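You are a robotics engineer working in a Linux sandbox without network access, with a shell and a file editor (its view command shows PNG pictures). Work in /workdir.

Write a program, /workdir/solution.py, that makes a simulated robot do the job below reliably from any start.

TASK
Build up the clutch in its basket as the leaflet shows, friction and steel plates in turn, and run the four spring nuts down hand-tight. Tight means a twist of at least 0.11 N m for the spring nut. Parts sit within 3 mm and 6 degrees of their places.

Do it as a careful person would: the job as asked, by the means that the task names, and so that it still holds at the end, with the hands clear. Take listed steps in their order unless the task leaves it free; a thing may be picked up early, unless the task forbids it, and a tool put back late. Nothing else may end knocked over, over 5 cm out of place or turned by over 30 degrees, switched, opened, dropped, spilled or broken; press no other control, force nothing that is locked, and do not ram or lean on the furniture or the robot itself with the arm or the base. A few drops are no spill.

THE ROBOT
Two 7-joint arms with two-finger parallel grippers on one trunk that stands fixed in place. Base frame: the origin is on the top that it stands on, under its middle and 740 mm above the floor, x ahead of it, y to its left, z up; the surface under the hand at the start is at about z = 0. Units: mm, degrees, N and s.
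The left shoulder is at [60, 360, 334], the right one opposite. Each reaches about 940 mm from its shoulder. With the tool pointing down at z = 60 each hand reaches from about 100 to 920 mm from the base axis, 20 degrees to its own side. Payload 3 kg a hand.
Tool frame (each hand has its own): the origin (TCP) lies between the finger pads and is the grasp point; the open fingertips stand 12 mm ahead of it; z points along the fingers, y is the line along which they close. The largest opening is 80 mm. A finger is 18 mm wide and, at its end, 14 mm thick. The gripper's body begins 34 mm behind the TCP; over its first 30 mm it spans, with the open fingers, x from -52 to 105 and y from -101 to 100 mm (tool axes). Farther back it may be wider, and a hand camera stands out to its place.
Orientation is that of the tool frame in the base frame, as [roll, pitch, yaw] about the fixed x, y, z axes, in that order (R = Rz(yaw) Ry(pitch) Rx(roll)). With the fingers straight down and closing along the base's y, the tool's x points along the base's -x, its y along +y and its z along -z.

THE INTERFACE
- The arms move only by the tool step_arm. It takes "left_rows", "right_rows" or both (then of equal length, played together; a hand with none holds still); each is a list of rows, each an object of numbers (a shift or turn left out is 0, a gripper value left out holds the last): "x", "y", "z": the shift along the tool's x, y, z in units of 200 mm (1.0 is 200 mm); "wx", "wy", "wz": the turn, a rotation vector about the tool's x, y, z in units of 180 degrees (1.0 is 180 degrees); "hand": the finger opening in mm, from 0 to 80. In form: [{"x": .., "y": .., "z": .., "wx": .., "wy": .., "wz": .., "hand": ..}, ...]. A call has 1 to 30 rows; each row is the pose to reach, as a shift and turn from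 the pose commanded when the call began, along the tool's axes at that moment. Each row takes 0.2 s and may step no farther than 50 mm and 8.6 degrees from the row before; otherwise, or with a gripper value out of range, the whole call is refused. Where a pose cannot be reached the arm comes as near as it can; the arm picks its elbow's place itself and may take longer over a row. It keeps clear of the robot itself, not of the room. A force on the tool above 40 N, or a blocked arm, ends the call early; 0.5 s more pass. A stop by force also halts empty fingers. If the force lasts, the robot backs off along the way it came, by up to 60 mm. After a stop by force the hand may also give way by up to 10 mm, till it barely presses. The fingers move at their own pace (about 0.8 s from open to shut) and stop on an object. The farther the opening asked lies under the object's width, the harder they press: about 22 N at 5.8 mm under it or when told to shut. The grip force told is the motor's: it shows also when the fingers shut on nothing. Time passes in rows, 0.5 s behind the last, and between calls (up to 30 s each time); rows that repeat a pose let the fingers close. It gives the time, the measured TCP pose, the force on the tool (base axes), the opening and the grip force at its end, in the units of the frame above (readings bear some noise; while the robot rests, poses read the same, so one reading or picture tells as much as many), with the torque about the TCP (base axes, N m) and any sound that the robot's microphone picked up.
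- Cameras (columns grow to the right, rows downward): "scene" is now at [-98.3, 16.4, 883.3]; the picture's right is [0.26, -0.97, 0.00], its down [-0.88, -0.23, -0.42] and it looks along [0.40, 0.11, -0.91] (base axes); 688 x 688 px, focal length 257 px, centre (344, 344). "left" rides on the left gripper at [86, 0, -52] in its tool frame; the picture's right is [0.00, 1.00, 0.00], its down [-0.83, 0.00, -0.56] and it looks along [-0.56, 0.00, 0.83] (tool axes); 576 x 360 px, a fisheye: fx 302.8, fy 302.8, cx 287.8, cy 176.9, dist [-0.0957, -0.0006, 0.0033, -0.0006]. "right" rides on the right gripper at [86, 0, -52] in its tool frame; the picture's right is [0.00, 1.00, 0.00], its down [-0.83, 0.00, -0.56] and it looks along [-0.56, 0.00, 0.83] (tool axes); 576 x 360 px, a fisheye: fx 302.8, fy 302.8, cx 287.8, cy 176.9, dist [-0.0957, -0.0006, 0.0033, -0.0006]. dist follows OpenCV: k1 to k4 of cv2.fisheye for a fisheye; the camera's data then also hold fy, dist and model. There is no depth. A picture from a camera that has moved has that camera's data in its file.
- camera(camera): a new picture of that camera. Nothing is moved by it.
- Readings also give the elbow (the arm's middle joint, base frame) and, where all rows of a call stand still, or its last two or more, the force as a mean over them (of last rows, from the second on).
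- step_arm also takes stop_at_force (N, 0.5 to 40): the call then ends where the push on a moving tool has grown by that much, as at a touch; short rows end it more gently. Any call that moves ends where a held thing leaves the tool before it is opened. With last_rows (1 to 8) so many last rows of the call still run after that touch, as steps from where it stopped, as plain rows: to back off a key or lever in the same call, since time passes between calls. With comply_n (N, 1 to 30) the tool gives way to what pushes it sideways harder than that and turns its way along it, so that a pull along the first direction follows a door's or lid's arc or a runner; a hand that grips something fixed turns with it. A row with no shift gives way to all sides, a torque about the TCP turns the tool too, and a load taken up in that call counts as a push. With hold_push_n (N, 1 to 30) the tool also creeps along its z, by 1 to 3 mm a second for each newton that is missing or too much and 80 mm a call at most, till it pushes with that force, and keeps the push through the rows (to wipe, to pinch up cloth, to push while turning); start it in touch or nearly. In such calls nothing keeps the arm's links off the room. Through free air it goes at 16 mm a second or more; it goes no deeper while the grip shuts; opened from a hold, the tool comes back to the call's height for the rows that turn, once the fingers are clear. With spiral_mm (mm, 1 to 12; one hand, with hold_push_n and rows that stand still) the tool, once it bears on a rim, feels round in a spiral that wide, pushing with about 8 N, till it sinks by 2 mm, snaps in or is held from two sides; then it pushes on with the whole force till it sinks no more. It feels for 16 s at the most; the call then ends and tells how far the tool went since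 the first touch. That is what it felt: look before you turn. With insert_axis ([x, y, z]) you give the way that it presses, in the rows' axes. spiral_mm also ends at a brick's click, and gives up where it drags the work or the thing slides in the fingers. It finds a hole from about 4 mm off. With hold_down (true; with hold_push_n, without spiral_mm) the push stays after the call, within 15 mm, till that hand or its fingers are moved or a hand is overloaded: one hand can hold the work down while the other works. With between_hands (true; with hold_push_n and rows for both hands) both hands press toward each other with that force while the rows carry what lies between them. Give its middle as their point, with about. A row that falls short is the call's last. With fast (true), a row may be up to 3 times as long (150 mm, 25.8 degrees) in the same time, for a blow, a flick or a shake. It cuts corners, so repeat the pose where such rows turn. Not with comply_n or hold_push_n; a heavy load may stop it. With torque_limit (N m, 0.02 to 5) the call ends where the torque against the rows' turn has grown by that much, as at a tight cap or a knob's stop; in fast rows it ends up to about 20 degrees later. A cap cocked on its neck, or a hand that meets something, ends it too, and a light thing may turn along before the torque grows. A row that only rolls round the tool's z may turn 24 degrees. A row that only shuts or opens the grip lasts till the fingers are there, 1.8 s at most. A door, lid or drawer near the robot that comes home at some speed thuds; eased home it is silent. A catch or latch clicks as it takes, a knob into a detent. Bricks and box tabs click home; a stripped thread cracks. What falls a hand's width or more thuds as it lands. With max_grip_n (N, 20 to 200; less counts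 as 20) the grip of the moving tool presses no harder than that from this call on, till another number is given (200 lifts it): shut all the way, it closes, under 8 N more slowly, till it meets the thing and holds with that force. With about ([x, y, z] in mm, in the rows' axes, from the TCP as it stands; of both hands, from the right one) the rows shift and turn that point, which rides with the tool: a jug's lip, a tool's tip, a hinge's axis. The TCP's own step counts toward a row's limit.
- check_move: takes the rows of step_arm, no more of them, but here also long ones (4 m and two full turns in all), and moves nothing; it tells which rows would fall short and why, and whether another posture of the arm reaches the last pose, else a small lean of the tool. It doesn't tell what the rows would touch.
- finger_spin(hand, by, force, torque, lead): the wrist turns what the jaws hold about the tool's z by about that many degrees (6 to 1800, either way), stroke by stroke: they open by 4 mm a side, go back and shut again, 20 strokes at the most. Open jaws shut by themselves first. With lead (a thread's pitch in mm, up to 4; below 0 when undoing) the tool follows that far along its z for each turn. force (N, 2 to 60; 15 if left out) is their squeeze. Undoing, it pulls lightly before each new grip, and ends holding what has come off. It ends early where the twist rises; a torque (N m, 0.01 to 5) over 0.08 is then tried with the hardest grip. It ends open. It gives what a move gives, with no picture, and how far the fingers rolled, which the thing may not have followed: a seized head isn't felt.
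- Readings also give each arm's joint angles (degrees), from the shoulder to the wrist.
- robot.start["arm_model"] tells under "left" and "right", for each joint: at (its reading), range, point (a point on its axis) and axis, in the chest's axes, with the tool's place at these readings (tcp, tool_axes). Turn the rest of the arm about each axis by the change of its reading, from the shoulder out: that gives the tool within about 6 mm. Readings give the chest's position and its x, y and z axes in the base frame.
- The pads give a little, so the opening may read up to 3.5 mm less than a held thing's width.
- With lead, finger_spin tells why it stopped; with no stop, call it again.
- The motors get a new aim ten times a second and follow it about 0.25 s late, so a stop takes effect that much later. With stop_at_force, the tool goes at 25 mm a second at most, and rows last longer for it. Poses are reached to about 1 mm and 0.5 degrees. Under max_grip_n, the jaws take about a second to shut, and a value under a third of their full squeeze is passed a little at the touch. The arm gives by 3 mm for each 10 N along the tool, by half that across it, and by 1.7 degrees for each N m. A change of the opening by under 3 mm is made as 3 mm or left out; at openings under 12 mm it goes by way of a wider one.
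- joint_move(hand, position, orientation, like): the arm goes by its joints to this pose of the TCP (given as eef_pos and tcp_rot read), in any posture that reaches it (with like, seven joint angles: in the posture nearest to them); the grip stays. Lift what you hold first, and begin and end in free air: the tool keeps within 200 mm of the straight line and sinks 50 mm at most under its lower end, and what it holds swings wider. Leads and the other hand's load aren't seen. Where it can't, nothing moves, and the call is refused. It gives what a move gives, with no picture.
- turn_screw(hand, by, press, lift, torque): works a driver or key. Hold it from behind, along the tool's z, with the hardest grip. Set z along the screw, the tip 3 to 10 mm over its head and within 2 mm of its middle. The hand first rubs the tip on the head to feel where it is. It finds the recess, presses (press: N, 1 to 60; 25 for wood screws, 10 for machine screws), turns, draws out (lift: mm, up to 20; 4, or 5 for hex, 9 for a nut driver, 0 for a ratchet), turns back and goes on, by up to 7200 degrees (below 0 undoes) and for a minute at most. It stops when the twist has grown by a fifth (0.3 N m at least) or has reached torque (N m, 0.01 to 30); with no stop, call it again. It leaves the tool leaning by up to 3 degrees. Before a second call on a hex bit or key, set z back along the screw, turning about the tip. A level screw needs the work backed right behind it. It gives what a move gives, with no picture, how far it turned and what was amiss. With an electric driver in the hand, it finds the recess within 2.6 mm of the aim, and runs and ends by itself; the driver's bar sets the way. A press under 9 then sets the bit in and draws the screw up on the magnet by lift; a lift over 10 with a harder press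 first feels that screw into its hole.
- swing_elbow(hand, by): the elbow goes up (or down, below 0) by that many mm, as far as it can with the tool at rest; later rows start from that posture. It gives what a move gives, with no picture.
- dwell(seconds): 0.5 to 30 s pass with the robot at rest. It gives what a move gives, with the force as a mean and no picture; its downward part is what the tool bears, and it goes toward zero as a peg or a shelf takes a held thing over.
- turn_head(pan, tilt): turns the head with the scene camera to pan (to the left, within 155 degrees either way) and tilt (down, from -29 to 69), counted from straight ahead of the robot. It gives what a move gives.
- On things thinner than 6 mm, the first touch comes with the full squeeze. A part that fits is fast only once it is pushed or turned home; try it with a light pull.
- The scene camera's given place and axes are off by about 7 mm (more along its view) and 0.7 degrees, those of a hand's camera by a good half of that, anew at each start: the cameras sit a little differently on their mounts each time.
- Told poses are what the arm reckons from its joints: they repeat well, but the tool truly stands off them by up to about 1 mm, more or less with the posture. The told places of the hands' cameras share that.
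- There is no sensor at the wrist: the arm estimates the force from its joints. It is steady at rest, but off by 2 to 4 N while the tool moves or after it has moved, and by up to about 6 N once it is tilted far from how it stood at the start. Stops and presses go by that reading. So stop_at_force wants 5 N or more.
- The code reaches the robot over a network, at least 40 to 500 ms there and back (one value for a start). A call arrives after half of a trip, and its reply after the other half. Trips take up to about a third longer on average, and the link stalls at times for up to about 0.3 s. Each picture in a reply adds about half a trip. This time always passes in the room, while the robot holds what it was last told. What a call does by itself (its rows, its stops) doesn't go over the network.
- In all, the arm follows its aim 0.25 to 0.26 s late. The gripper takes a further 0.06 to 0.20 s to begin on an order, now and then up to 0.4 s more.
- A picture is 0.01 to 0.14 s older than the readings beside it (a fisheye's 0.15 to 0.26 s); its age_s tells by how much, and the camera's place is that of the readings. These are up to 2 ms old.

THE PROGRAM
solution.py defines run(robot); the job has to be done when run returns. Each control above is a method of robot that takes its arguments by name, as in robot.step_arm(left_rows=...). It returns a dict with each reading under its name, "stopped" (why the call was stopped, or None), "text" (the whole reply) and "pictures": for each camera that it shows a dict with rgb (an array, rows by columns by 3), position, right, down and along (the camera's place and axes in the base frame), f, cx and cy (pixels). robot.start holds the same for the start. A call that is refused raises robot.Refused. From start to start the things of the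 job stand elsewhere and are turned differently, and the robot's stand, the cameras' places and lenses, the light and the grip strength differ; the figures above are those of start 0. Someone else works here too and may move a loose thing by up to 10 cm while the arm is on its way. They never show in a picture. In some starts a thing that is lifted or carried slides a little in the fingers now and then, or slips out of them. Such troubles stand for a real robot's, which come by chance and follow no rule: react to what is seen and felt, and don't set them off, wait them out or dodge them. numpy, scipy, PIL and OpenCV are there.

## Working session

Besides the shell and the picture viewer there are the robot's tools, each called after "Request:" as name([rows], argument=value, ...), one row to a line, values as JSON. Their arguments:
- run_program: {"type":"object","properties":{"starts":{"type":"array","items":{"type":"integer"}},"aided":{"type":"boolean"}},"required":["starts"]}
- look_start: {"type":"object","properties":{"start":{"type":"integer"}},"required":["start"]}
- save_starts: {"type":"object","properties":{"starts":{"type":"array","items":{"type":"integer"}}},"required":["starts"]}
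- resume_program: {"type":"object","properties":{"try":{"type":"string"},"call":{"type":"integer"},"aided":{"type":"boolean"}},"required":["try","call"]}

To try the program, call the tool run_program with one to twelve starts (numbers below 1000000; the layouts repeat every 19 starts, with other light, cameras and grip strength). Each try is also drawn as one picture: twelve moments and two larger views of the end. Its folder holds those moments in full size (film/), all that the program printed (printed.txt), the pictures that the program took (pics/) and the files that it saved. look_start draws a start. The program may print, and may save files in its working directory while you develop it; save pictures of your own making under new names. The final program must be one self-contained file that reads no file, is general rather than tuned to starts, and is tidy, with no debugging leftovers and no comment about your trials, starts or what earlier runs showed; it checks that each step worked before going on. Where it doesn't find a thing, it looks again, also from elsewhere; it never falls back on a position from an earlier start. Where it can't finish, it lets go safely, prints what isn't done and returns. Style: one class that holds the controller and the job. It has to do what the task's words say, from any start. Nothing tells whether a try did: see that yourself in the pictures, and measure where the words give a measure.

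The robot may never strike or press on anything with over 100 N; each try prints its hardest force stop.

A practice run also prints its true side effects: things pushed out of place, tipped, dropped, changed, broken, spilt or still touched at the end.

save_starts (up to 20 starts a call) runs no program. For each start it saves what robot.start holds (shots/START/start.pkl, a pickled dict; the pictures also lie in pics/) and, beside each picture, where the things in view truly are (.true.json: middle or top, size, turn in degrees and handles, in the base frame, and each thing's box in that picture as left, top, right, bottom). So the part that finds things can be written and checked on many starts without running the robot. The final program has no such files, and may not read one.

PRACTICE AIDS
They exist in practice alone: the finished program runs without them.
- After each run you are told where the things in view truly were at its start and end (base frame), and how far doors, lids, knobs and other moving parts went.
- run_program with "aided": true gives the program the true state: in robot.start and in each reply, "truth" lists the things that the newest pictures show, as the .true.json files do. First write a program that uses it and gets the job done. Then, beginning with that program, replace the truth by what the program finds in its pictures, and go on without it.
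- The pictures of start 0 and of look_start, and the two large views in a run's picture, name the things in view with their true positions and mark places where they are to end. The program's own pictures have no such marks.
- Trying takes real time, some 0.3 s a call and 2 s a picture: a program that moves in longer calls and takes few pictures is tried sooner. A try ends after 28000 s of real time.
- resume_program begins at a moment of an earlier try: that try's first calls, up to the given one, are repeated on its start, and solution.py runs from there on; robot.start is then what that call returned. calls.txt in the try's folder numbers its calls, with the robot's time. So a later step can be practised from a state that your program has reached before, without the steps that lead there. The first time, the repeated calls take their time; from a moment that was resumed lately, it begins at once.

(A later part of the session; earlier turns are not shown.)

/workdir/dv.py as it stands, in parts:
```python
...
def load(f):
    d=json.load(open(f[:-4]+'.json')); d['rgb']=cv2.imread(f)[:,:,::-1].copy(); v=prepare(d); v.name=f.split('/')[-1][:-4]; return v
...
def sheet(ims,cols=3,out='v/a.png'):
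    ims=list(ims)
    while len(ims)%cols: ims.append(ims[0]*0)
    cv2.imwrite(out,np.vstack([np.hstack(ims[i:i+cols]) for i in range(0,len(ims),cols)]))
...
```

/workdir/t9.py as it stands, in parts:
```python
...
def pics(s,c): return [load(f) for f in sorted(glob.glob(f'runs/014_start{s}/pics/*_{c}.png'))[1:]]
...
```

```bash
cd /workdir && cat all_truth.txt | head -70; ls runs; ls runs/014_start11/pics; python -c "
import pickle
d=pickle.load(open('shots/0/start.pkl','rb')); print(d.keys()); print(d['pictures'].keys()); print({k:v for k,v in d['pictures']['right'].items() if k!='rgb'}); print(d['arm_model']['right'])"; cat kin.py
```

```text
START 0 [542.8, 278.1, 350.0] [545.1, -201.6, 348.9] [14.9, 65.2] [-98.3  16.4 883.3] [0.0, 0.2, 333.9]
    clutch hub [282.0, 323.0, 39.0] [110.0, 110.0, 59.0] 170.0 0 [9.0, 68.0] 
    clutch spring [102.0, -231.0, 12.0] [18.0, 18.0, 24.0] -36.0 0 [0.0, 24.0] 
    clutch spring [105.0, -126.0, 12.0] [18.0, 18.0, 24.0] -68.0 0 [0.0, 24.0] 
    clutch spring [178.0, -234.0, 9.0] [18.0, 18.0, 24.0] 90.0 90 [-2.0, 20.0] 
    clutch spring [203.0, -92.0, 21.0] [18.0, 18.0, 24.0] -116.0 0 [9.0, 33.0] 
    friction plate [460.0, 130.0, 18.0] [127.0, 127.0, 3.0] -90.0 0 [16.0, 19.0] 
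    friction plate [460.0, 290.0, 18.0] [127.0, 127.0, 3.0] -90.0 0 [16.0, 19.0] 
    friction plate [460.0, 450.0, 18.0] [127.0, 127.0, 3.0] -90.0 0 [16.0, 19.0] 
    lifter plate [260.0, -5.0, 14.0] [58.0, 58.0, 10.0] -90.0 0 [9.0, 19.0] 
    pressure plate [318.0, 498.0, 17.0] [111.0, 111.0, 16.0] 87.0 0 [9.0, 25.0] 
    push pin [352.0, -55.0, 18.0] [16.0, 16.0, 18.0] -16.0 0 [9.0, 27.0] 
    release bearing [321.0, -99.0, 14.0] [26.0, 26.0, 9.0] -180.0 0 [9.0, 18.0] 
    spring nut [309.0, -243.0, 17.0] [16.0, 16.0, 15.0] -23.0 0 [9.0, 24.0] 
    steel plate [460.0, -190.0, 17.0] [111.0, 111.0, 2.0] -90.0 0 [16.0, 18.0] 
    steel plate [460.0, -30.0, 17.0] [111.0, 111.0, 2.0] -90.0 0 [16.0, 18.0] 
    thrust washer [340.0, 5.0, 18.0] [38.0, 38.0, 3.0] -90.0 0 [16.0, 19.0] 
START 1 [481.5, 214.0, 320.3] [635.0, -218.7, 314.2] [13.5, 66.4] [-98.1  14.9 878.6] [-0.1, 0.1, 334.0]
    clutch hub [243.0, 290.0, 39.0] [110.0, 110.0, 59.0] 180.0 0 [9.0, 68.0] 
    clutch spring [207.0, -145.0, 21.0] [18.0, 18.0, 24.0] 162.0 0 [9.0, 33.0] 
    clutch spring [269.0, -207.0, 21.0] [18.0, 18.0, 24.0] -47.0 0 [9.0, 33.0] 
    clutch spring [286.0, -305.0, 12.0] [18.0, 18.0, 24.0] 36.0 0 [0.0, 24.0] 
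    clutch spring [316.0, -125.0, 21.0] [18.0, 18.0, 24.0] -178.0 0 [9.0, 33.0] 
    friction plate [460.0, 130.0, 18.0] [127.0, 127.0, 3.0] -90.0 0 [16.0, 19.0] 
    friction plate [460.0, 290.0, 18.0] [127.0, 127.0, 3.0] -90.0 0 [16.0, 19.0] 
    friction plate [460.0, 450.0, 18.0] [127.0, 127.0, 3.0] -90.0 0 [16.0, 19.0] 
    lifter plate [260.0, -5.0, 14.0] [58.0, 58.0, 10.0] -90.0 0 [9.0, 19.0] 
    pressure plate [277.0, 512.0, 17.0] [111.0, 111.0, 16.0] 95.0 0 [9.0, 25.0] 
    push pin [367.0, -164.0, 18.0] [16.0, 16.0, 18.0] 18.0 0 [9.0, 27.0] 
    release bearing [355.0, -105.0, 14.0] [26.0, 26.0, 9.0] -90.0 0 [9.0, 18.0] 
    spring nut [276.0, -163.0, 17.0] [16.0, 16.0, 15.0] -53.0 0 [9.0, 24.0] 
    steel plate [460.0, -190.0, 17.0] [111.0, 111.0, 2.0] -90.0 0 [16.0, 18.0] 
    steel plate [460.0, -30.0, 17.0] [111.0, 111.0, 2.0] -90.0 0 [16.0, 18.0] 
    thrust washer [340.0, 5.0, 18.0] [38.0, 38.0, 3.0] -90.0 0 [16.0, 19.0] 
START 2 [559.7, 264.9, 313.3] [602.8, -254.9, 321.5] [8.5, 68.8] [-101.7    8.7  879.5] [0.0, -0.1, 334.0]
    clutch hub [309.0, 289.0, 39.0] [110.0, 110.0, 59.0] -153.0 0 [9.0, 68.0] 
    clutch spring [129.0, -99.0, 12.0] [18.0, 18.0, 24.0] 153.0 0 [0.0, 24.0] 
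    clutch spring [159.0, -178.0, 12.0] [18.0, 18.0, 24.0] -117.0 0 [0.0, 24.0] 
    clutch spring [219.0, -99.0, 21.0] [18.0, 18.0, 24.0] 120.0 0 [9.0, 33.0] 
    clutch spring [280.0, -260.0, 21.0] [18.0, 18.0, 24.0] -47.0 0 [9.0, 33.0] 
    friction plate [460.0, 130.0, 18.0] [127.0, 127.0, 3.0] -90.0 0 [16.0, 19.0] 
    friction plate [460.0, 290.0, 18.0] [127.0, 127.0, 3.0] -90.0 0 [16.0, 19.0] 
    friction plate [460.0, 450.0, 18.0] [127.0, 127.0, 3.0] -90.0 0 [16.0, 19.0] 
    lifter plate [260.0, -5.0, 14.0] [58.0, 58.0, 10.0] -90.0 0 [9.0, 19.0] 
    pressure plate [258.0, 446.0, 17.0] [111.0, 111.0, 16.0] 85.0 0 [9.0, 25.0] 
    push pin [313.0, -64.0, 18.0] [16.0, 16.0, 18.0] 63.0 0 [9.0, 27.0] 
    release bearing [355.0, -91.0, 14.0] [26.0, 26.0, 9.0] 105.0 0 [9.0, 18.0] 
    spring nut [46.0, -132.0, 8.0] [16.0, 16.0, 15.0] 87.0 0 [0.0, 15.0] 
    steel plate [460.0, -190.0, 17.0] [111.0, 111.0, 2.0] -90.0 0 [16.0, 18.0] 
    steel plate [460.0, -30.0, 17.0] [111.0, 111.0, 2.0] -90.0 0 [16.0, 18.0] 
    thrust washer [340.0, 5.0, 18.0] [38.0, 38.0, 3.0] -90.0 0 [16.0, 19.0] 
START 3 [499.8, 220.5, 284.5] [495.3, -202.1, 288.9] [14.3, 66.0] [-99.2  15.4 882.5] [-0.2, 0.0, 333.9]
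    clutch hub [232.0, 284.0, 39.0] [110.0, 110.0, 59.0] 159.0 0 [9.0, 68.0] 
    clutch spring [90.0, -135.0, 12.0] [18.0, 18.0, 24.0] 24.0 0 [0.0, 24.0] 
    clutch spring [173.0, -103.0, 12.0] [18.0, 18.0, 24.0] 105.0 0 [0.0, 24.0] 
    clutch spring [215.0, -216.0, 21.0] [18.0, 18.0, 24.0] 6.0 0 [9.0, 33.0] 
    clutch spring [226.0, -288.0, 21.0] [18.0, 18.0, 24.0] 122.0 0 [9.0, 33.0] 
    friction plate [460.0, 130.0, 18.0] [127.0, 127.0, 3.0] -90.0 0 [16.0, 19.0] 
    friction plate [460.0, 290.0, 18.0] [127.0, 127.0, 3.0] -90.0 0 [16.0, 19.0] 
    friction plate [460.0, 450.0, 18.0] [127.0, 127.0, 3.0] -90.0 0 [16.0, 19.0] 
    lifter plate [260.0, -5.0, 14.0] [58.0, 58.0, 10.0] -90.0 0 [9.0, 19.0] 
    pressure plate [238.0, 463.0, 17.0] [111.0, 111.0, 16.0] -137.0 0 [9.0, 25.0] 
    push pin [327.0, -102.0, 18.0] [16.0, 16.0, 18.0] -36.0 0 [9.0, 27.0] 
    release bearing [372.0, -130.0, 14.0] [26.0, 26.0, 9.0] 72.0 0 [9.0, 18.0] 
    spring nut [261.0, -107.0, 17.0] [16.0, 16.0, 15.0] 116.0 0 [9.0, 24.0] 
    steel plate [460.0, -190.0, 17.0] [111.0, 111.0, 2.0] -90.0 0 [16.0, 18.0] 
    steel plate [460.0, -30.0, 17.0] [111.0, 111.0, 2.0] -90.0 0 [16.0, 18.0] 
    thrust washer [340.0, 5.0, 18.0] [38.0, 38.0, 3.0] -90.0 0 [16.0, 19.0] 
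START 4 [530.9, 224.4, 293.3] [518.3, -221.5, 368.8] [9.9, 64.3] [-95.9  11.1 884.4] [-0.0, -0.1, 333.9]
    clutch hub [272.0, 333.0, 39.0] [110.0, 110.0, 59.0] 88.0 0 [9.0, 68.0] 
002_start0
003_start0
004_start0
005_start0
006_start0
007_start0
008_start0
009_start0
010_start0
011_start0
012_start0
013_start0
014_start11
014_start13
014_start16
014_start17
014_start6
014_start7
015_start0
000_left.json
000_left.png
000_right.json
000_right.png
000_scene.json
000_scene.png
005_right.json
005_right.png
008_right.json
008_right.png
010_right.json
010_right.png
013_right.json
013_right.png
015_right.json
015_right.png
018_right.json
018_right.png
020_right.json
020_right.png
023_right.json
023_right.png
028_left.json
028_left.png
031_left.json
031_left.png
033_left.json
033_left.png
036_left.json
036_left.png
039_left.json
039_left.png
041_left.json
041_left.png
dict_keys(['stopped', 'text', 'time_s', 'left_eef_pos', 'left_tcp_rot', 'left_contact_force', 'left_wrist_torque', 'left_grip_width', 'left_grip_force', 'left_joint angles', 'left_elbow', 'right_eef_pos', 'right_tcp_rot', 'right_contact_force', 'right_wrist_torque', 'right_grip_width', 'right_grip_force', 'right_joint angles', 'right_elbow', 'chest position', 'chest axes', 'head pan, tilt', 'pictures', 'arm_model'])
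dict_keys(['scene', 'right', 'left'])
{'position': array([ 459.7, -201.9,  400.6]), 'right': array([-1.2e-03,  1.0e+00, -4.0e-04]), 'down': array([0.8265, 0.0012, 0.563 ]), 'along': array([ 5.630e-01,  4.000e-04, -8.265e-01]), 'f': 302.8, 'cx': 287.8, 'cy': 176.9, 'fy': 302.8, 'dist': array([-0.0957, -0.0006,  0.0033, -0.0006]), 'model': 'fisheye', 'age_s': 0.199}
{'at': [12.16, -7.14, 5.69, 124.26, 0.8, 62.85, 17.41], 'range': [[-164.0, 164.0], [-99.0, 99.0], [-164.0, 164.0], [6.0, 174.0], [-164.0, 164.0], [-33.0, 179.0], [-209.0, 119.0]], 'point': [[60.0, -360.0, 0.0], [60.0, -360.0, 0.0], [21.6, -368.3, 313.6], [99.5, -343.1, 323.8], [461.1, -228.3, 222.0], [461.1, -228.3, 222.0], [545.0, -201.9, 115.0]], 'axis': [[0.0, 0.0, 1.0], [-0.2106, 0.9776, 0.0], [-0.1215, -0.0262, 0.9922], [-0.3057, 0.952, -0.0123], [0.8489, 0.2667, -0.4563], [-0.2997, 0.954, 0.0002], [-0.0001, 0.0001, -1.0]], 'slides': [False, False, False, False, False, False, False], 'tcp': [545.0, -201.9, 15.0], 'tool_axes': [[-1.0, -0.0004, 0.0001], [-0.0004, 1.0, 0.0001], [-0.0001, 0.0001, -1.0]]}
import numpy as np
from scipy.spatial.transform import Rotation as Rot
def rotm(axis,a):
    x,y,z=axis; K=np.array([[0,-z,y],[z,0,-x],[-y,x,0]]); return np.eye(3)+np.sin(a)*K+(1-np.cos(a))*K@K
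class Arm:
    def __init__(s,st,h):
        m=st['arm_model'][h]; c=np.array(st['chest position'])
        s.at=np.array(m['at']); s.rng=np.array(m['range']); s.pt=np.array(m['point'])+c; s.ax=np.array(m['axis']); s.ax/=np.linalg.norm(s.ax,axis=1,keepdims=True)
        s.tcp=np.array(m['tcp'])+c; u,_,vt=np.linalg.svd(np.array(m['tool_axes']).T); s.R=u@vt
    def fk(s,q):
        R=np.eye(3); t=np.zeros(3); P=[];A=[]
        for i in range(7):
            P.append(R@s.pt[i]+t); A.append(R@s.ax[i])
            Ri=rotm(s.ax[i],np.radians(q[i]-s.at[i])); t=t+R@(s.pt[i]-Ri@s.pt[i]); R=R@Ri
        return R@s.tcp+t,R@s.R,np.array(P),np.array(A)
    def ik(s,p,R,q0,pref,w=np.array([1,.3,1,0,1,.3,.1]),iters=80):
        q=np.array(q0,float)
        for it in range(iters):
            pp,RR,P,A=s.fk(q)
            e=np.r_[(p-pp)/300,Rot.from_matrix(R@RR.T).as_rotvec()]
            J=np.vstack([np.cross(A,pp-P).T/300,A.T])
            Ji=J.T@np.linalg.inv(J@J.T+1e-4*np.eye(6))
            g=np.radians(w*(pref-q))
            g+=np.radians(np.clip(s.rng[:,0]+12-q,0,None)-np.clip(q-s.rng[:,1]+12,0,None))*np.array([8,8,8,20,8,8,8])*.5
            dq=Ji@e+(np.eye(7)-Ji@J)@g*(0.3 if it<iters-10 else 0)
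            dq*=min(1,0.3/max(abs(dq).max(),1e-9))
            q=np.clip(q+np.degrees(dq),s.rng[:,0]+2,s.rng[:,1]-2)
        pp,RR,_,_=s.fk(q)
        return q,np.linalg.norm(p-pp)+300*np.linalg.norm(Rot.from_matrix(R@RR.T).as_rotvec())

def angle_about(axis,u,v):
    u=u-axis*(axis@u); v=v-axis*(axis@v)
    return np.arctan2(axis@np.cross(u,v),u@v)
def two_turns(a1,a2,u,v):
    """angles (t1,t2) with rot(a1,t1) rot(a2,t2) u = v"""
    c=a1@a2; al=(c*(a2@u)-a1@v)/(c*c-1); be=(c*(a1@v)-a2@u)/(c*c-1); n=np.cross(a1,a2)
    g2=(u@u-al*al-be*be-2*al*be*c)/(n@n)
    if g2<0: return []
    out=[]
    for g in (np.sqrt(g2),-np.sqrt(g2)):
        m=al*a1+be*a2+g*n; out.append((angle_about(a1,m,v),angle_about(a2,u,m)))
    return out
def solutions(s,p,R,q7s):
    S,E,W=s.pt[0],s.pt[3],s.pt[4]; out=[]
    for q7 in q7s:
        R7=rotm(s.ax[6],np.radians(q7-s.at[6])); R6=R@s.R.T@R7.T
        w=p+R6@(W-s.pt[6]-R7@(s.tcp-s.pt[6]))
        u,v=W-E,S-E; c=(u@u+v@v-np.sum((w-S)**2))/2/np.linalg.norm(u)/np.linalg.norm(v)
        if abs(c)>1: continue
        t0=angle_about(s.ax[3],u,v); t4=t0-np.sign(t0)*np.arccos(c); R4=rotm(s.ax[3],t4)
        for t5,t6 in two_turns(s.ax[4],s.ax[5],R6.T@(S-w),R4.T@(S-E)+E-W):
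            R3=R6@(R4@rotm(s.ax[4],t5)@rotm(s.ax[5],t6)).T
            for t1,t2 in two_turns(s.ax[0],s.ax[1],s.ax[2],R3@s.ax[2]):
                M=(rotm(s.ax[0],t1)@rotm(s.ax[1],t2)).T@R3
                t3=angle_about(s.ax[2],s.ax[3],M@s.ax[3])
                q=s.at+np.degrees([t1,t2,t3,t4,t5,t6,0]); mid=s.rng.mean(1)
                q=(q-mid+180)%360-180+mid; q[6]=q7
                if np.all(q>s.rng[:,0]) and np.all(q<s.rng[:,1]): out.append(q)
    return out
```

View /workdir/start0/pics/000_scene.png

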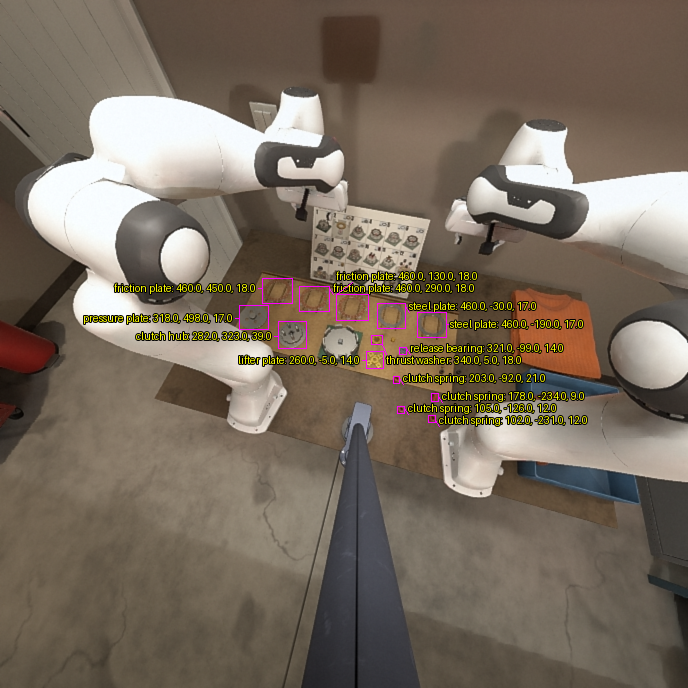

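```bash
cd /workdir && python -c "
from t9 import *
R=pics(11,'right'); L=pics(11,'left')
ims=[v.rgb[:,:,::-1] for v in R[:4]+L[:2]+R[4:8]+L[2:4]]
sheet(ims,3)
"; cat runs/014_start11/calls.txt | head -50
```

```text
1 3.3 s step_arm
2 5.1 s step_arm
3 7.3 s step_arm
4 7.6 s camera
5 10.2 s step_arm
6 10.5 s camera
7 13.3 s step_arm
8 13.6 s camera
9 16.2 s step_arm
10 16.5 s camera
11 18.1 s step_arm
12 18.4 s camera
13 21.8 s step_arm
14 22.1 s camera
15 25.9 s step_arm
16 26.2 s camera
17 30.8 s step_arm
18 31.1 s camera
19 38.0 s step_arm
20 39.6 s step_arm
21 42.5 s step_arm
22 42.9 s camera
23 45.2 s step_arm
24 45.5 s camera
25 47.9 s step_arm
26 48.2 s camera
27 51.6 s step_arm
28 51.9 s camera
29 56.7 s step_arm
30 57.0 s camera
31 61.1 s step_arm
32 61.5 s camera
```

View /workdir/v/a.png

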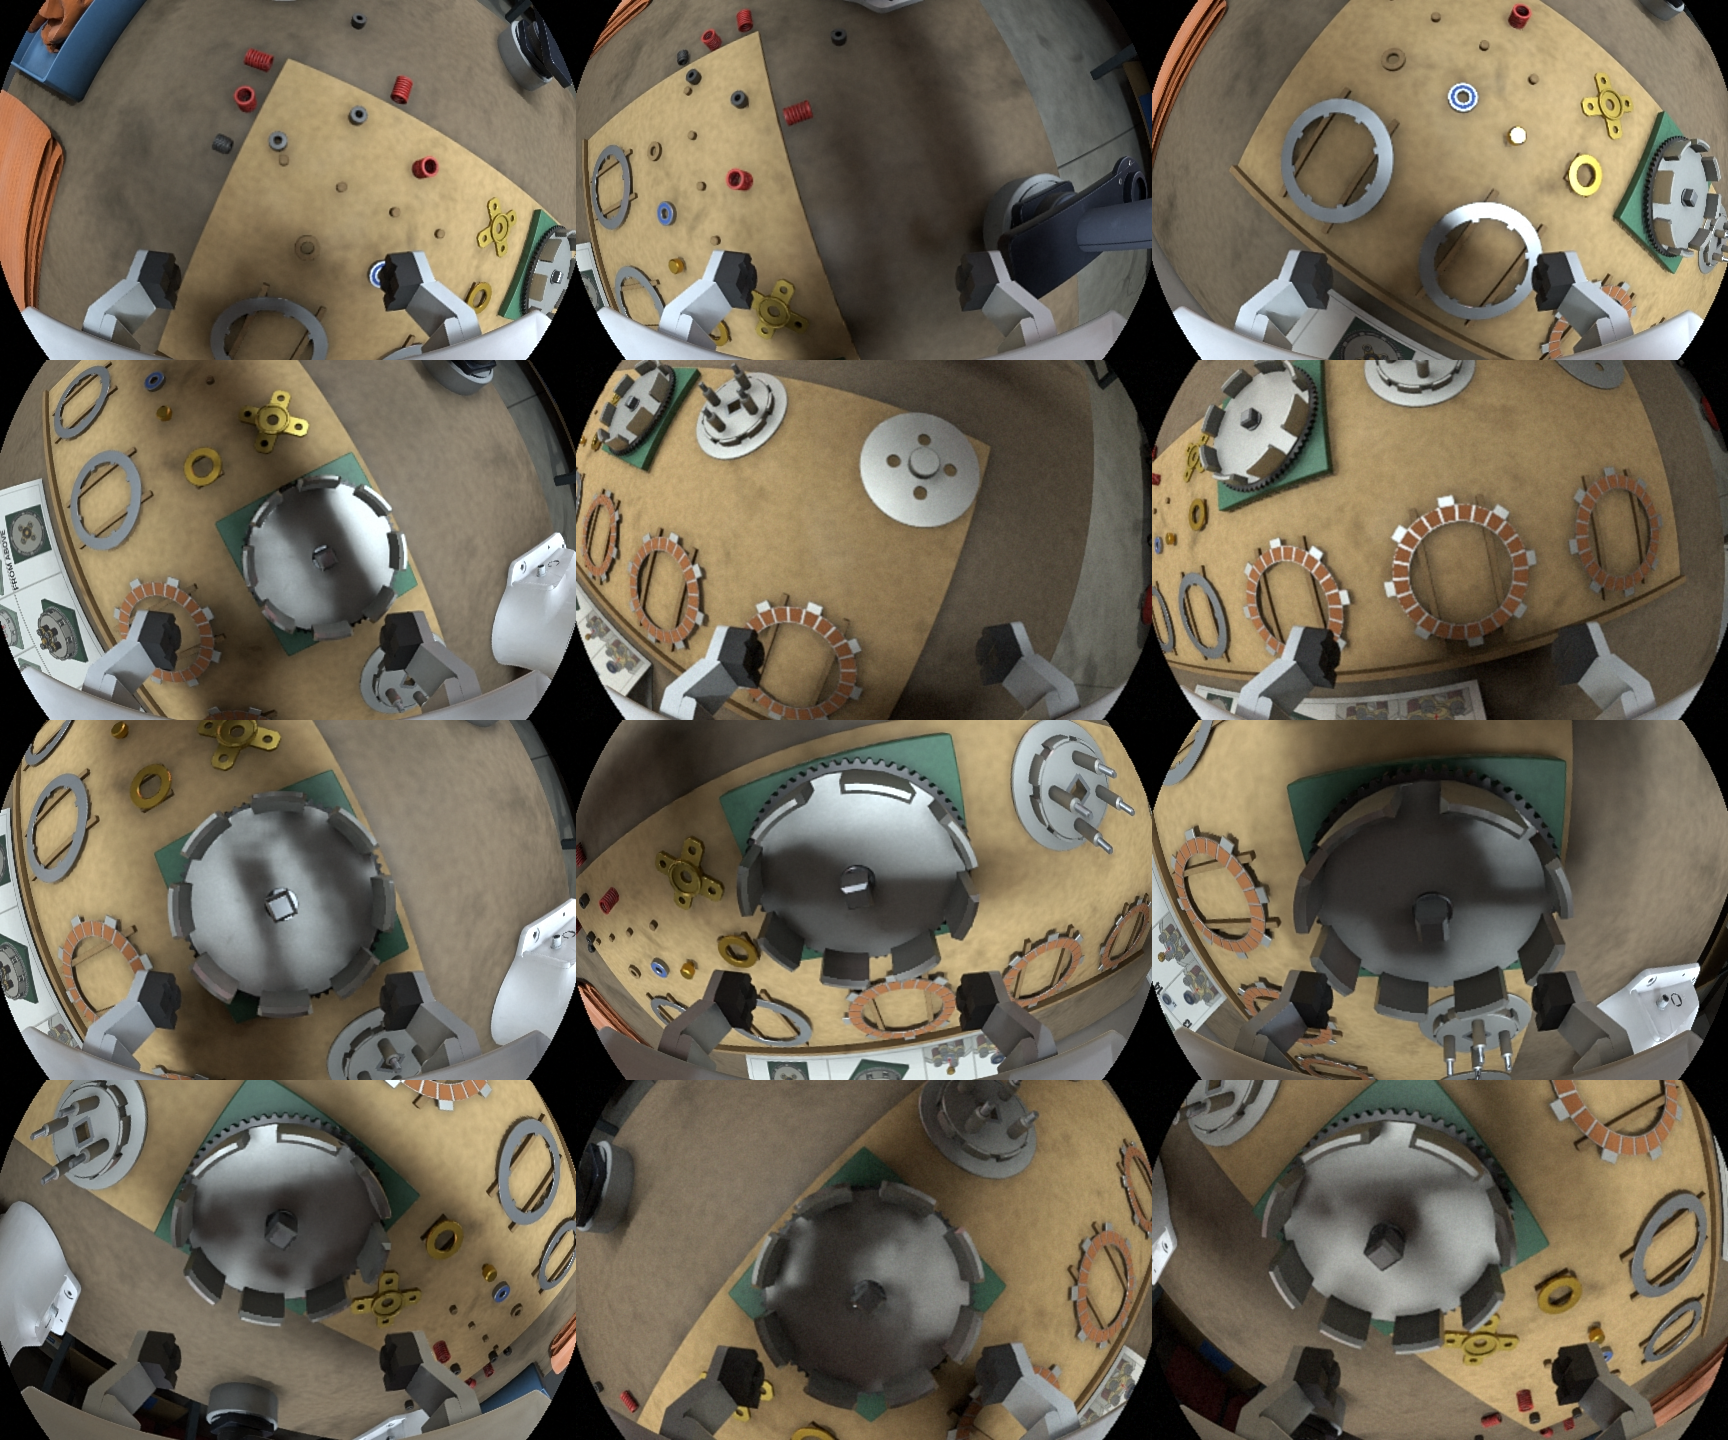

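```bash
mkdir -p /workdir/src && cd /workdir && cat > src/a_geometry.py <<'EOF'
"""Builds up a motorcycle clutch in its basket with two arms and their hand cameras (units: mm, degrees, N)."""
from types import SimpleNamespace as Record

import cv2
import numpy as np
from scipy.ndimage import gaussian_filter1d, maximum_filter
from scipy.spatial.transform import Rotation


# ---------------------------------------------------------------- poses (4 x 4 matrices)

def pose(x=0.0, y=0.0, z=0.0, rx=0.0, ry=0.0, rz=0.0):
    """A shift and a rotation vector as one matrix."""
    T = np.eye(4)
    T[:3, :3] = cv2.Rodrigues(np.radians([float(rx), ry, rz]))[0]
    T[:3, 3] = x, y, z
    return T


def numbers(T):
    """The six numbers that pose() makes T of."""
    return np.r_[T[:3, 3], Rotation.from_matrix(T[:3, :3]).as_rotvec(degrees=True)]


def inverse(T):
    return np.linalg.inv(T)


def carry(T, points):
    return np.asarray(points, float) @ T[:3, :3].T + T[:3, 3]


def nudged(T, *change):
    """T shifted, and turned about its own origin, along the axes of the frame that it is given in."""
    moved = pose(*change)
    moved[:3, :3] = moved[:3, :3] @ T[:3, :3]
    moved[:3, 3] += T[:3, 3]
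    return moved


def heading(T):
    """The turn about the vertical, read from the y axis, which stays level when T is pitched."""
    return np.degrees(np.arctan2(-T[0, 1], T[1, 1]))


def lean(T):
    return np.degrees(np.arccos(np.clip(T[2, 2], -1, 1)))


def apart(A, B):
    return np.hypot(*(A[:2, 3] - B[:2, 3]))


def wrap(angle, period=360.0):
    return (angle + period / 2) % period - period / 2


def tool(x, y, z, yaw=0.0, pitch=0.0):
    """A hand that points down; with pitch its fingers swing toward its camera's side."""
    return pose(x, y, z, rz=yaw) @ pose(ry=pitch + 180)


EOF
cat > src/b_parts.py <<'EOF'
# ---------------------------------------------------------------- the parts

def shape(radius, *layers, **facts):
    """Stacks layers (z0, z1, outline test[, edges seen: t top, b bottom, s sides]) to a solid with its edges.

    The layers' heights count from the part's foot, its frame lies half way up.
    """
    cell, spacing, height = 0.1 + 0.05 * (radius > 45), 0.6 + radius / 50, max(layer[1] for layer in layers)
    half = int(radius / cell) + 12
    x, y = np.meshgrid(*[np.arange(-half, half + 1, dtype=np.float32) * cell] * 2)
    r, angle = np.hypot(x, y), np.arctan2(y, x)
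    eighth, quarter = wrap(angle, np.pi / 4), wrap(angle - np.pi / 4, np.pi / 2)
    g = Record(r=r, square=np.maximum(abs(x), abs(y)), along8=r * np.cos(eighth), across8=abs(r * np.sin(eighth)),
               along4=r * np.cos(quarter), across4=abs(r * np.sin(quarter)))
    g.post = np.hypot(g.along4 - POST_CIRCLE, g.across4)
    part = Record(radius=radius, height=height, cell=cell, half=half, slabs=[], walls=[], **facts)
    points, tangents = [], []
    for z0, z1, test, *seen in layers:
        z0, z1, seen, solid = z0 - height / 2, z1 - height / 2, seen[0] if seen else 'tbs', np.uint8(test(g))
        if z1 > z0:
            part.slabs.append((z0, z1, cv2.erode(solid, np.ones((3, 3))) > 0))
        for chain in cv2.findContours(solid, cv2.RETR_LIST, cv2.CHAIN_APPROX_NONE)[0]:
            line = gaussian_filter1d((chain[:, 0] - half) * cell, 2, axis=0, mode='wrap')
            ahead, behind = np.roll(line, -5, 0) - line, line - np.roll(line, 5, 0)
            way = (ahead + behind) / np.linalg.norm(ahead + behind, axis=1, keepdims=True)
            bend = abs(wrap(np.arctan2(*ahead.T) - np.arctan2(*behind.T), 2 * np.pi))
            length = np.cumsum(np.linalg.norm(line - np.roll(line, 1, 0), axis=1))
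            picks = np.searchsorted(length, np.arange(0, length[-1], spacing))
            picks = picks[bend[picks] < 0.4]
            for z in [z0] * ('b' in seen) + [z1] * ('t' in seen):
                points.append(np.c_[line[picks], np.full(len(picks), z)])
                tangents.append(np.c_[way[picks], np.zeros(len(picks))])
            if 's' in seen and z1 - z0 > 2.5:
                corner = (bend > 0.7) & (bend >= np.roll(bend, 1)) & (bend > np.roll(bend, -1))
                smooth = gaussian_filter1d(way, 6, axis=0, mode='wrap')
                part.walls.append((line, smooth, corner, bend < 0.4, np.arange(z0 + 1, z1 - 0.5, spacing)))
    part.points, part.tangents = np.vstack(points), np.vstack(tangents)
    return part


POST_CIRCLE = 26.0
# period: the turn after which a part looks the same (0: round); tint: its log red/green, log blue/green and
# log brightness against its surroundings, between the radii of band.
PARTS = {
    'basket': shape(
        76, (9, 25.6, lambda g: g.square < 70), (25.6, 42.7, lambda g: g.r < 62.6, 't'),
        (42.7, 67.4, lambda g: (g.r > 56.9) & (g.r < 62.6) & (g.across8 > 7.7)),
        (67.4, 70.4, lambda g: (g.r > 59.3) & (g.r < 62.6) & (g.across8 > 10.3), 't'),
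        (42.7, 45.7, lambda g: g.r < 9.5, 't'), (45.7, 58.6, lambda g: g.square < 7.2, 'ts'),
        (58.6, 60.6, lambda g: g.square < 5.1, 't'),
        period=90, tint=(-0.47, 0.13, -0.4), band=(68, 88)),
    'hub': shape(
        55, (0, 3, lambda g: g.r < 55, 'tb'), (3, 15, lambda g: (g.r < 38) & (g.square > 7.2), 't'),
        (3, 13, lambda g: (g.r < 41.3) & (g.r > 37) & (g.across8 > 4.6)), (15, 41.4, lambda g: g.post < 5.5),
        (41.4, 58, lambda g: g.post < 2.9, 'ts'),
        period=90, tint=(-0.13, 0.23, 0), band=(0, 55)),
    'pressure plate': shape(
        55, (0, 4, lambda g: (g.r < 55) & (g.post > 6.3), 'tb'), (4, 15.6, lambda g: g.r < 13.3),
        period=90, tint=(-0.18, 0.29, 0), band=(0, 55)),
    'friction plate': shape(
        64, (0, 3, lambda g: ((g.r < 55) | (g.along8 < 62.8) & (g.across8 < 6.2)) & (g.r > 42.6), 't'),
        period=45, tint=(0.16, 0, -0.19), band=(43, 55)),
    'steel plate': shape(
        55, (0, 1.8, lambda g: (g.r < 55) & ((g.r > 41.8) | (g.along8 > 38.8) & (g.across8 < 2.9)), 't'),
        period=45, tint=(-0.19, 0.33, 0), band=(42, 55)),
    'lifter': shape(
        36, (0, 4.5, lambda g: ((g.r < 16.4) | (g.along4 < 35) & (g.across4 < 9) & (g.along4 + g.across4 < 40))
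             & (g.post > 3.5) & (g.r > 5.9), 'tb'),
        (4.5, 9, lambda g: (g.r < 16.4) & (g.r > 14.2), 't'),
        period=90, tint=(0, -0.39, 0), band=(0, 27)),
    'washer': shape(
        19, (0, 3, lambda g: (g.r < 19) & (g.r > 10.3), 'tb'),
        period=0, tint=(0.03, -0.46, 0), band=(10, 19)),
    'bearing': shape(
        13, (0, 8.8, lambda g: (g.r < 13) & (g.r > 5.4)), (8.8, 8.8, lambda g: (g.r < 11) & (g.r > 7.5), 't'),
        period=0, tint=(-0.25, 0.5, 0), band=(0, 13)),
    'spring': shape(
        9, (0, 24, lambda g: (g.r < 9) & (g.r > 6.3)),
        period=0, tint=(0.73, 0.11, -0.9), band=(0, 10)),
    'pin': shape(
        8, (0, 7.6, lambda g: g.r < 4, 'bs'), (7.6, 16, lambda g: g.r < 8), (16, 18, lambda g: g.r < 6.5, 't'),
        period=0, tint=(0.07, -0.64, 0), band=(0, 8)),
    'nut': shape(
        8, (0, 2.4, lambda g: g.r < 6.5, 'b'), (2.4, 15, lambda g: (g.r < 8) & (g.r > 3.4)),
        period=0, tint=(-0.1, 0.16, -0.65), band=(0, 8))}


def blocked(part, points, eye):
    """Which points the part hides from the eye (all in the part's own frame)."""
    ray = eye - points
    reach = np.linalg.norm(ray, axis=1)
    ray /= reach[:, None]
    nearest, span = -np.sum(points * ray, axis=1), part.radius + part.height / 2
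    first, last = np.maximum(nearest - span, 0.4), np.minimum(nearest + span, reach)
    rise = np.where(abs(ray[:, 2]) < 1e-4, 1e-4, ray[:, 2])
    hidden = np.zeros(len(points), bool)
    for z0, z1, solid in part.slabs:
        a, b = (z0 + 0.1 - points[:, 2]) / rise, (z1 - 0.1 - points[:, 2]) / rise
        a, b = np.maximum(np.minimum(a, b), first), np.minimum(np.maximum(a, b), last)
        ask = np.flatnonzero((b > a) & ~hidden)
        t = a[ask, None] + (b - a)[ask, None] * np.linspace(0, 1, 16)
        cells = np.rint((points[ask, None, :2] + t[..., None] * ray[ask, None, :2]) / part.cell).astype(int)
        cells = np.clip(cells + part.half, 0, 2 * part.half)
        hidden[ask] = solid[cells[..., 1], cells[..., 0]].any(axis=1)
    return hidden


def edges(part, eye):
    """Points and directions of the part's edges and outlines that the eye sees."""
    points, tangents = [part.points], [part.tangents]
    for line, way, corner, even, heights in part.walls:
        facing = np.sign(way[:, 0] * (eye[1] - line[:, 1]) - way[:, 1] * (eye[0] - line[:, 0]))
        feet = line[corner | even & (facing != np.roll(facing, 1))]
        points.append(np.c_[np.repeat(feet, len(heights), 0), np.tile(heights, len(feet))])
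        tangents.append(np.tile([0, 0, 1.0], (len(feet) * len(heights), 1)))
    points, tangents = np.vstack(points), np.vstack(tangents)
    seen = ~blocked(part, points, eye)
    return points[seen], tangents[seen]


EOF
python - <<'EOF'
import pickle,glob,json
import cv2,numpy as np
for s in range(19):
    f=glob.glob(f'/workdir/shots/{s}/**/*scene.true.json',recursive=True)[0]
    d=json.load(open(f))
    if s==0: print(type(d), d if isinstance(d,dict) and len(str(d))<600 else str(d)[:900])
EOF
grep -c "spring nut" all_truth.txt; grep "spring nut" all_truth.txt; grep -E "release bearing|push pin" all_truth.txt | awk '{print $(NF-2)}' | sort | uniq -c
```

```text
<class 'dict'> {'time_s': 0.0, 'things': [{'name': 'thrust washer', 'centre': [340.0, 5.0, 18.0], 'size': [38.0, 38.0, 3.0], 'yaw': -90.0, 'tilt': 0, 'foot_top_z': [16.0, 19.0], 'box': [371, 335, 382, 344]}, {'name': 'clutch hub', 'centre': [282.0, 323.0, 39.0], 'size': [110.0, 110.0, 59.0], 'yaw': 170.0, 'tilt': 0, 'foot_top_z': [9.0, 68.0], 'box': [278, 321, 306, 348]}, {'name': 'friction plate', 'centre': [460.0, 450.0, 18.0], 'size': [127.0, 127.0, 3.0], 'yaw': -90.0, 'tilt': 0, 'foot_top_z': [16.0, 19.0], 'box': [262, 278, 292, 303]}, {'name': 'steel plate', 'centre': [460.0, -30.0, 17.0], 'size': [111.0, 111.0, 2.0], 'yaw': -90.0, 'tilt': 0, 'foot_top_z': [16.0, 18.0], 'box': [377, 303, 405, 328]}, {'name': 'friction plate', 'centre': [460.0, 290.0, 18.0], 'size': [127.0, 127.0, 3.0], 'yaw': -90.0, 'tilt': 0, 'foot_top_z': [16.0, 19.0], 'box': [299, 286, 329, 311]}, {'name': 'steel plate', 'centr
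18
    spring nut [309.0, -243.0, 17.0] [16.0, 16.0, 15.0] -23.0 0 [9.0, 24.0] 
    spring nut [276.0, -163.0, 17.0] [16.0, 16.0, 15.0] -53.0 0 [9.0, 24.0] 
    spring nut [46.0, -132.0, 8.0] [16.0, 16.0, 15.0] 87.0 0 [0.0, 15.0] 
    spring nut [261.0, -107.0, 17.0] [16.0, 16.0, 15.0] 116.0 0 [9.0, 24.0] 
    spring nut [79.0, -241.0, 8.0] [16.0, 16.0, 15.0] -16.0 0 [0.0, 15.0] 
    spring nut [181.0, -88.0, 8.0] [16.0, 16.0, 15.0] 90.0 90 [-3.0, 19.0] 
    spring nut [99.0, -171.0, 8.0] [16.0, 16.0, 15.0] -146.0 0 [0.0, 15.0] 
    spring nut [129.0, -143.0, 8.0] [16.0, 16.0, 15.0] -174.0 0 [0.0, 15.0] 
    spring nut [280.0, -190.0, 17.0] [16.0, 16.0, 15.0] 78.0 0 [9.0, 24.0] 
    spring nut [151.0, -118.0, 8.0] [16.0, 16.0, 15.0] -171.0 0 [0.0, 15.0] 
    spring nut [304.0, -307.0, 8.0] [16.0, 16.0, 15.0] -179.0 90 [-2.0, 17.0] 
    spring nut [60.0, -188.0, 8.0] [16.0, 16.0, 15.0] 122.0 0 [0.0, 15.0] 
    spring nut [250.0, -173.0, 17.0] [16.0, 16.0, 15.0] 126.0 0 [9.0, 24.0] 
    spring nut [54.0, -236.0, 8.0] [16.0, 16.0, 15.0] -89.0 0 [0.0, 15.0] 
    spring nut [318.0, -279.0, 17.0] [16.0, 16.0, 15.0] 121.0 0 [9.0, 24.0] 
    spring nut [283.0, -98.0, 17.0] [16.0, 16.0, 15.0] 163.0 0 [9.0, 24.0] 
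    spring nut [237.0, -153.0, 17.0] [16.0, 16.0, 15.0] -9.0 0 [9.0, 24.0] 
    spring nut [125.0, -238.0, 8.0] [16.0, 16.0, 15.0] -152.0 0 [0.0, 15.0] 
     37 0
```

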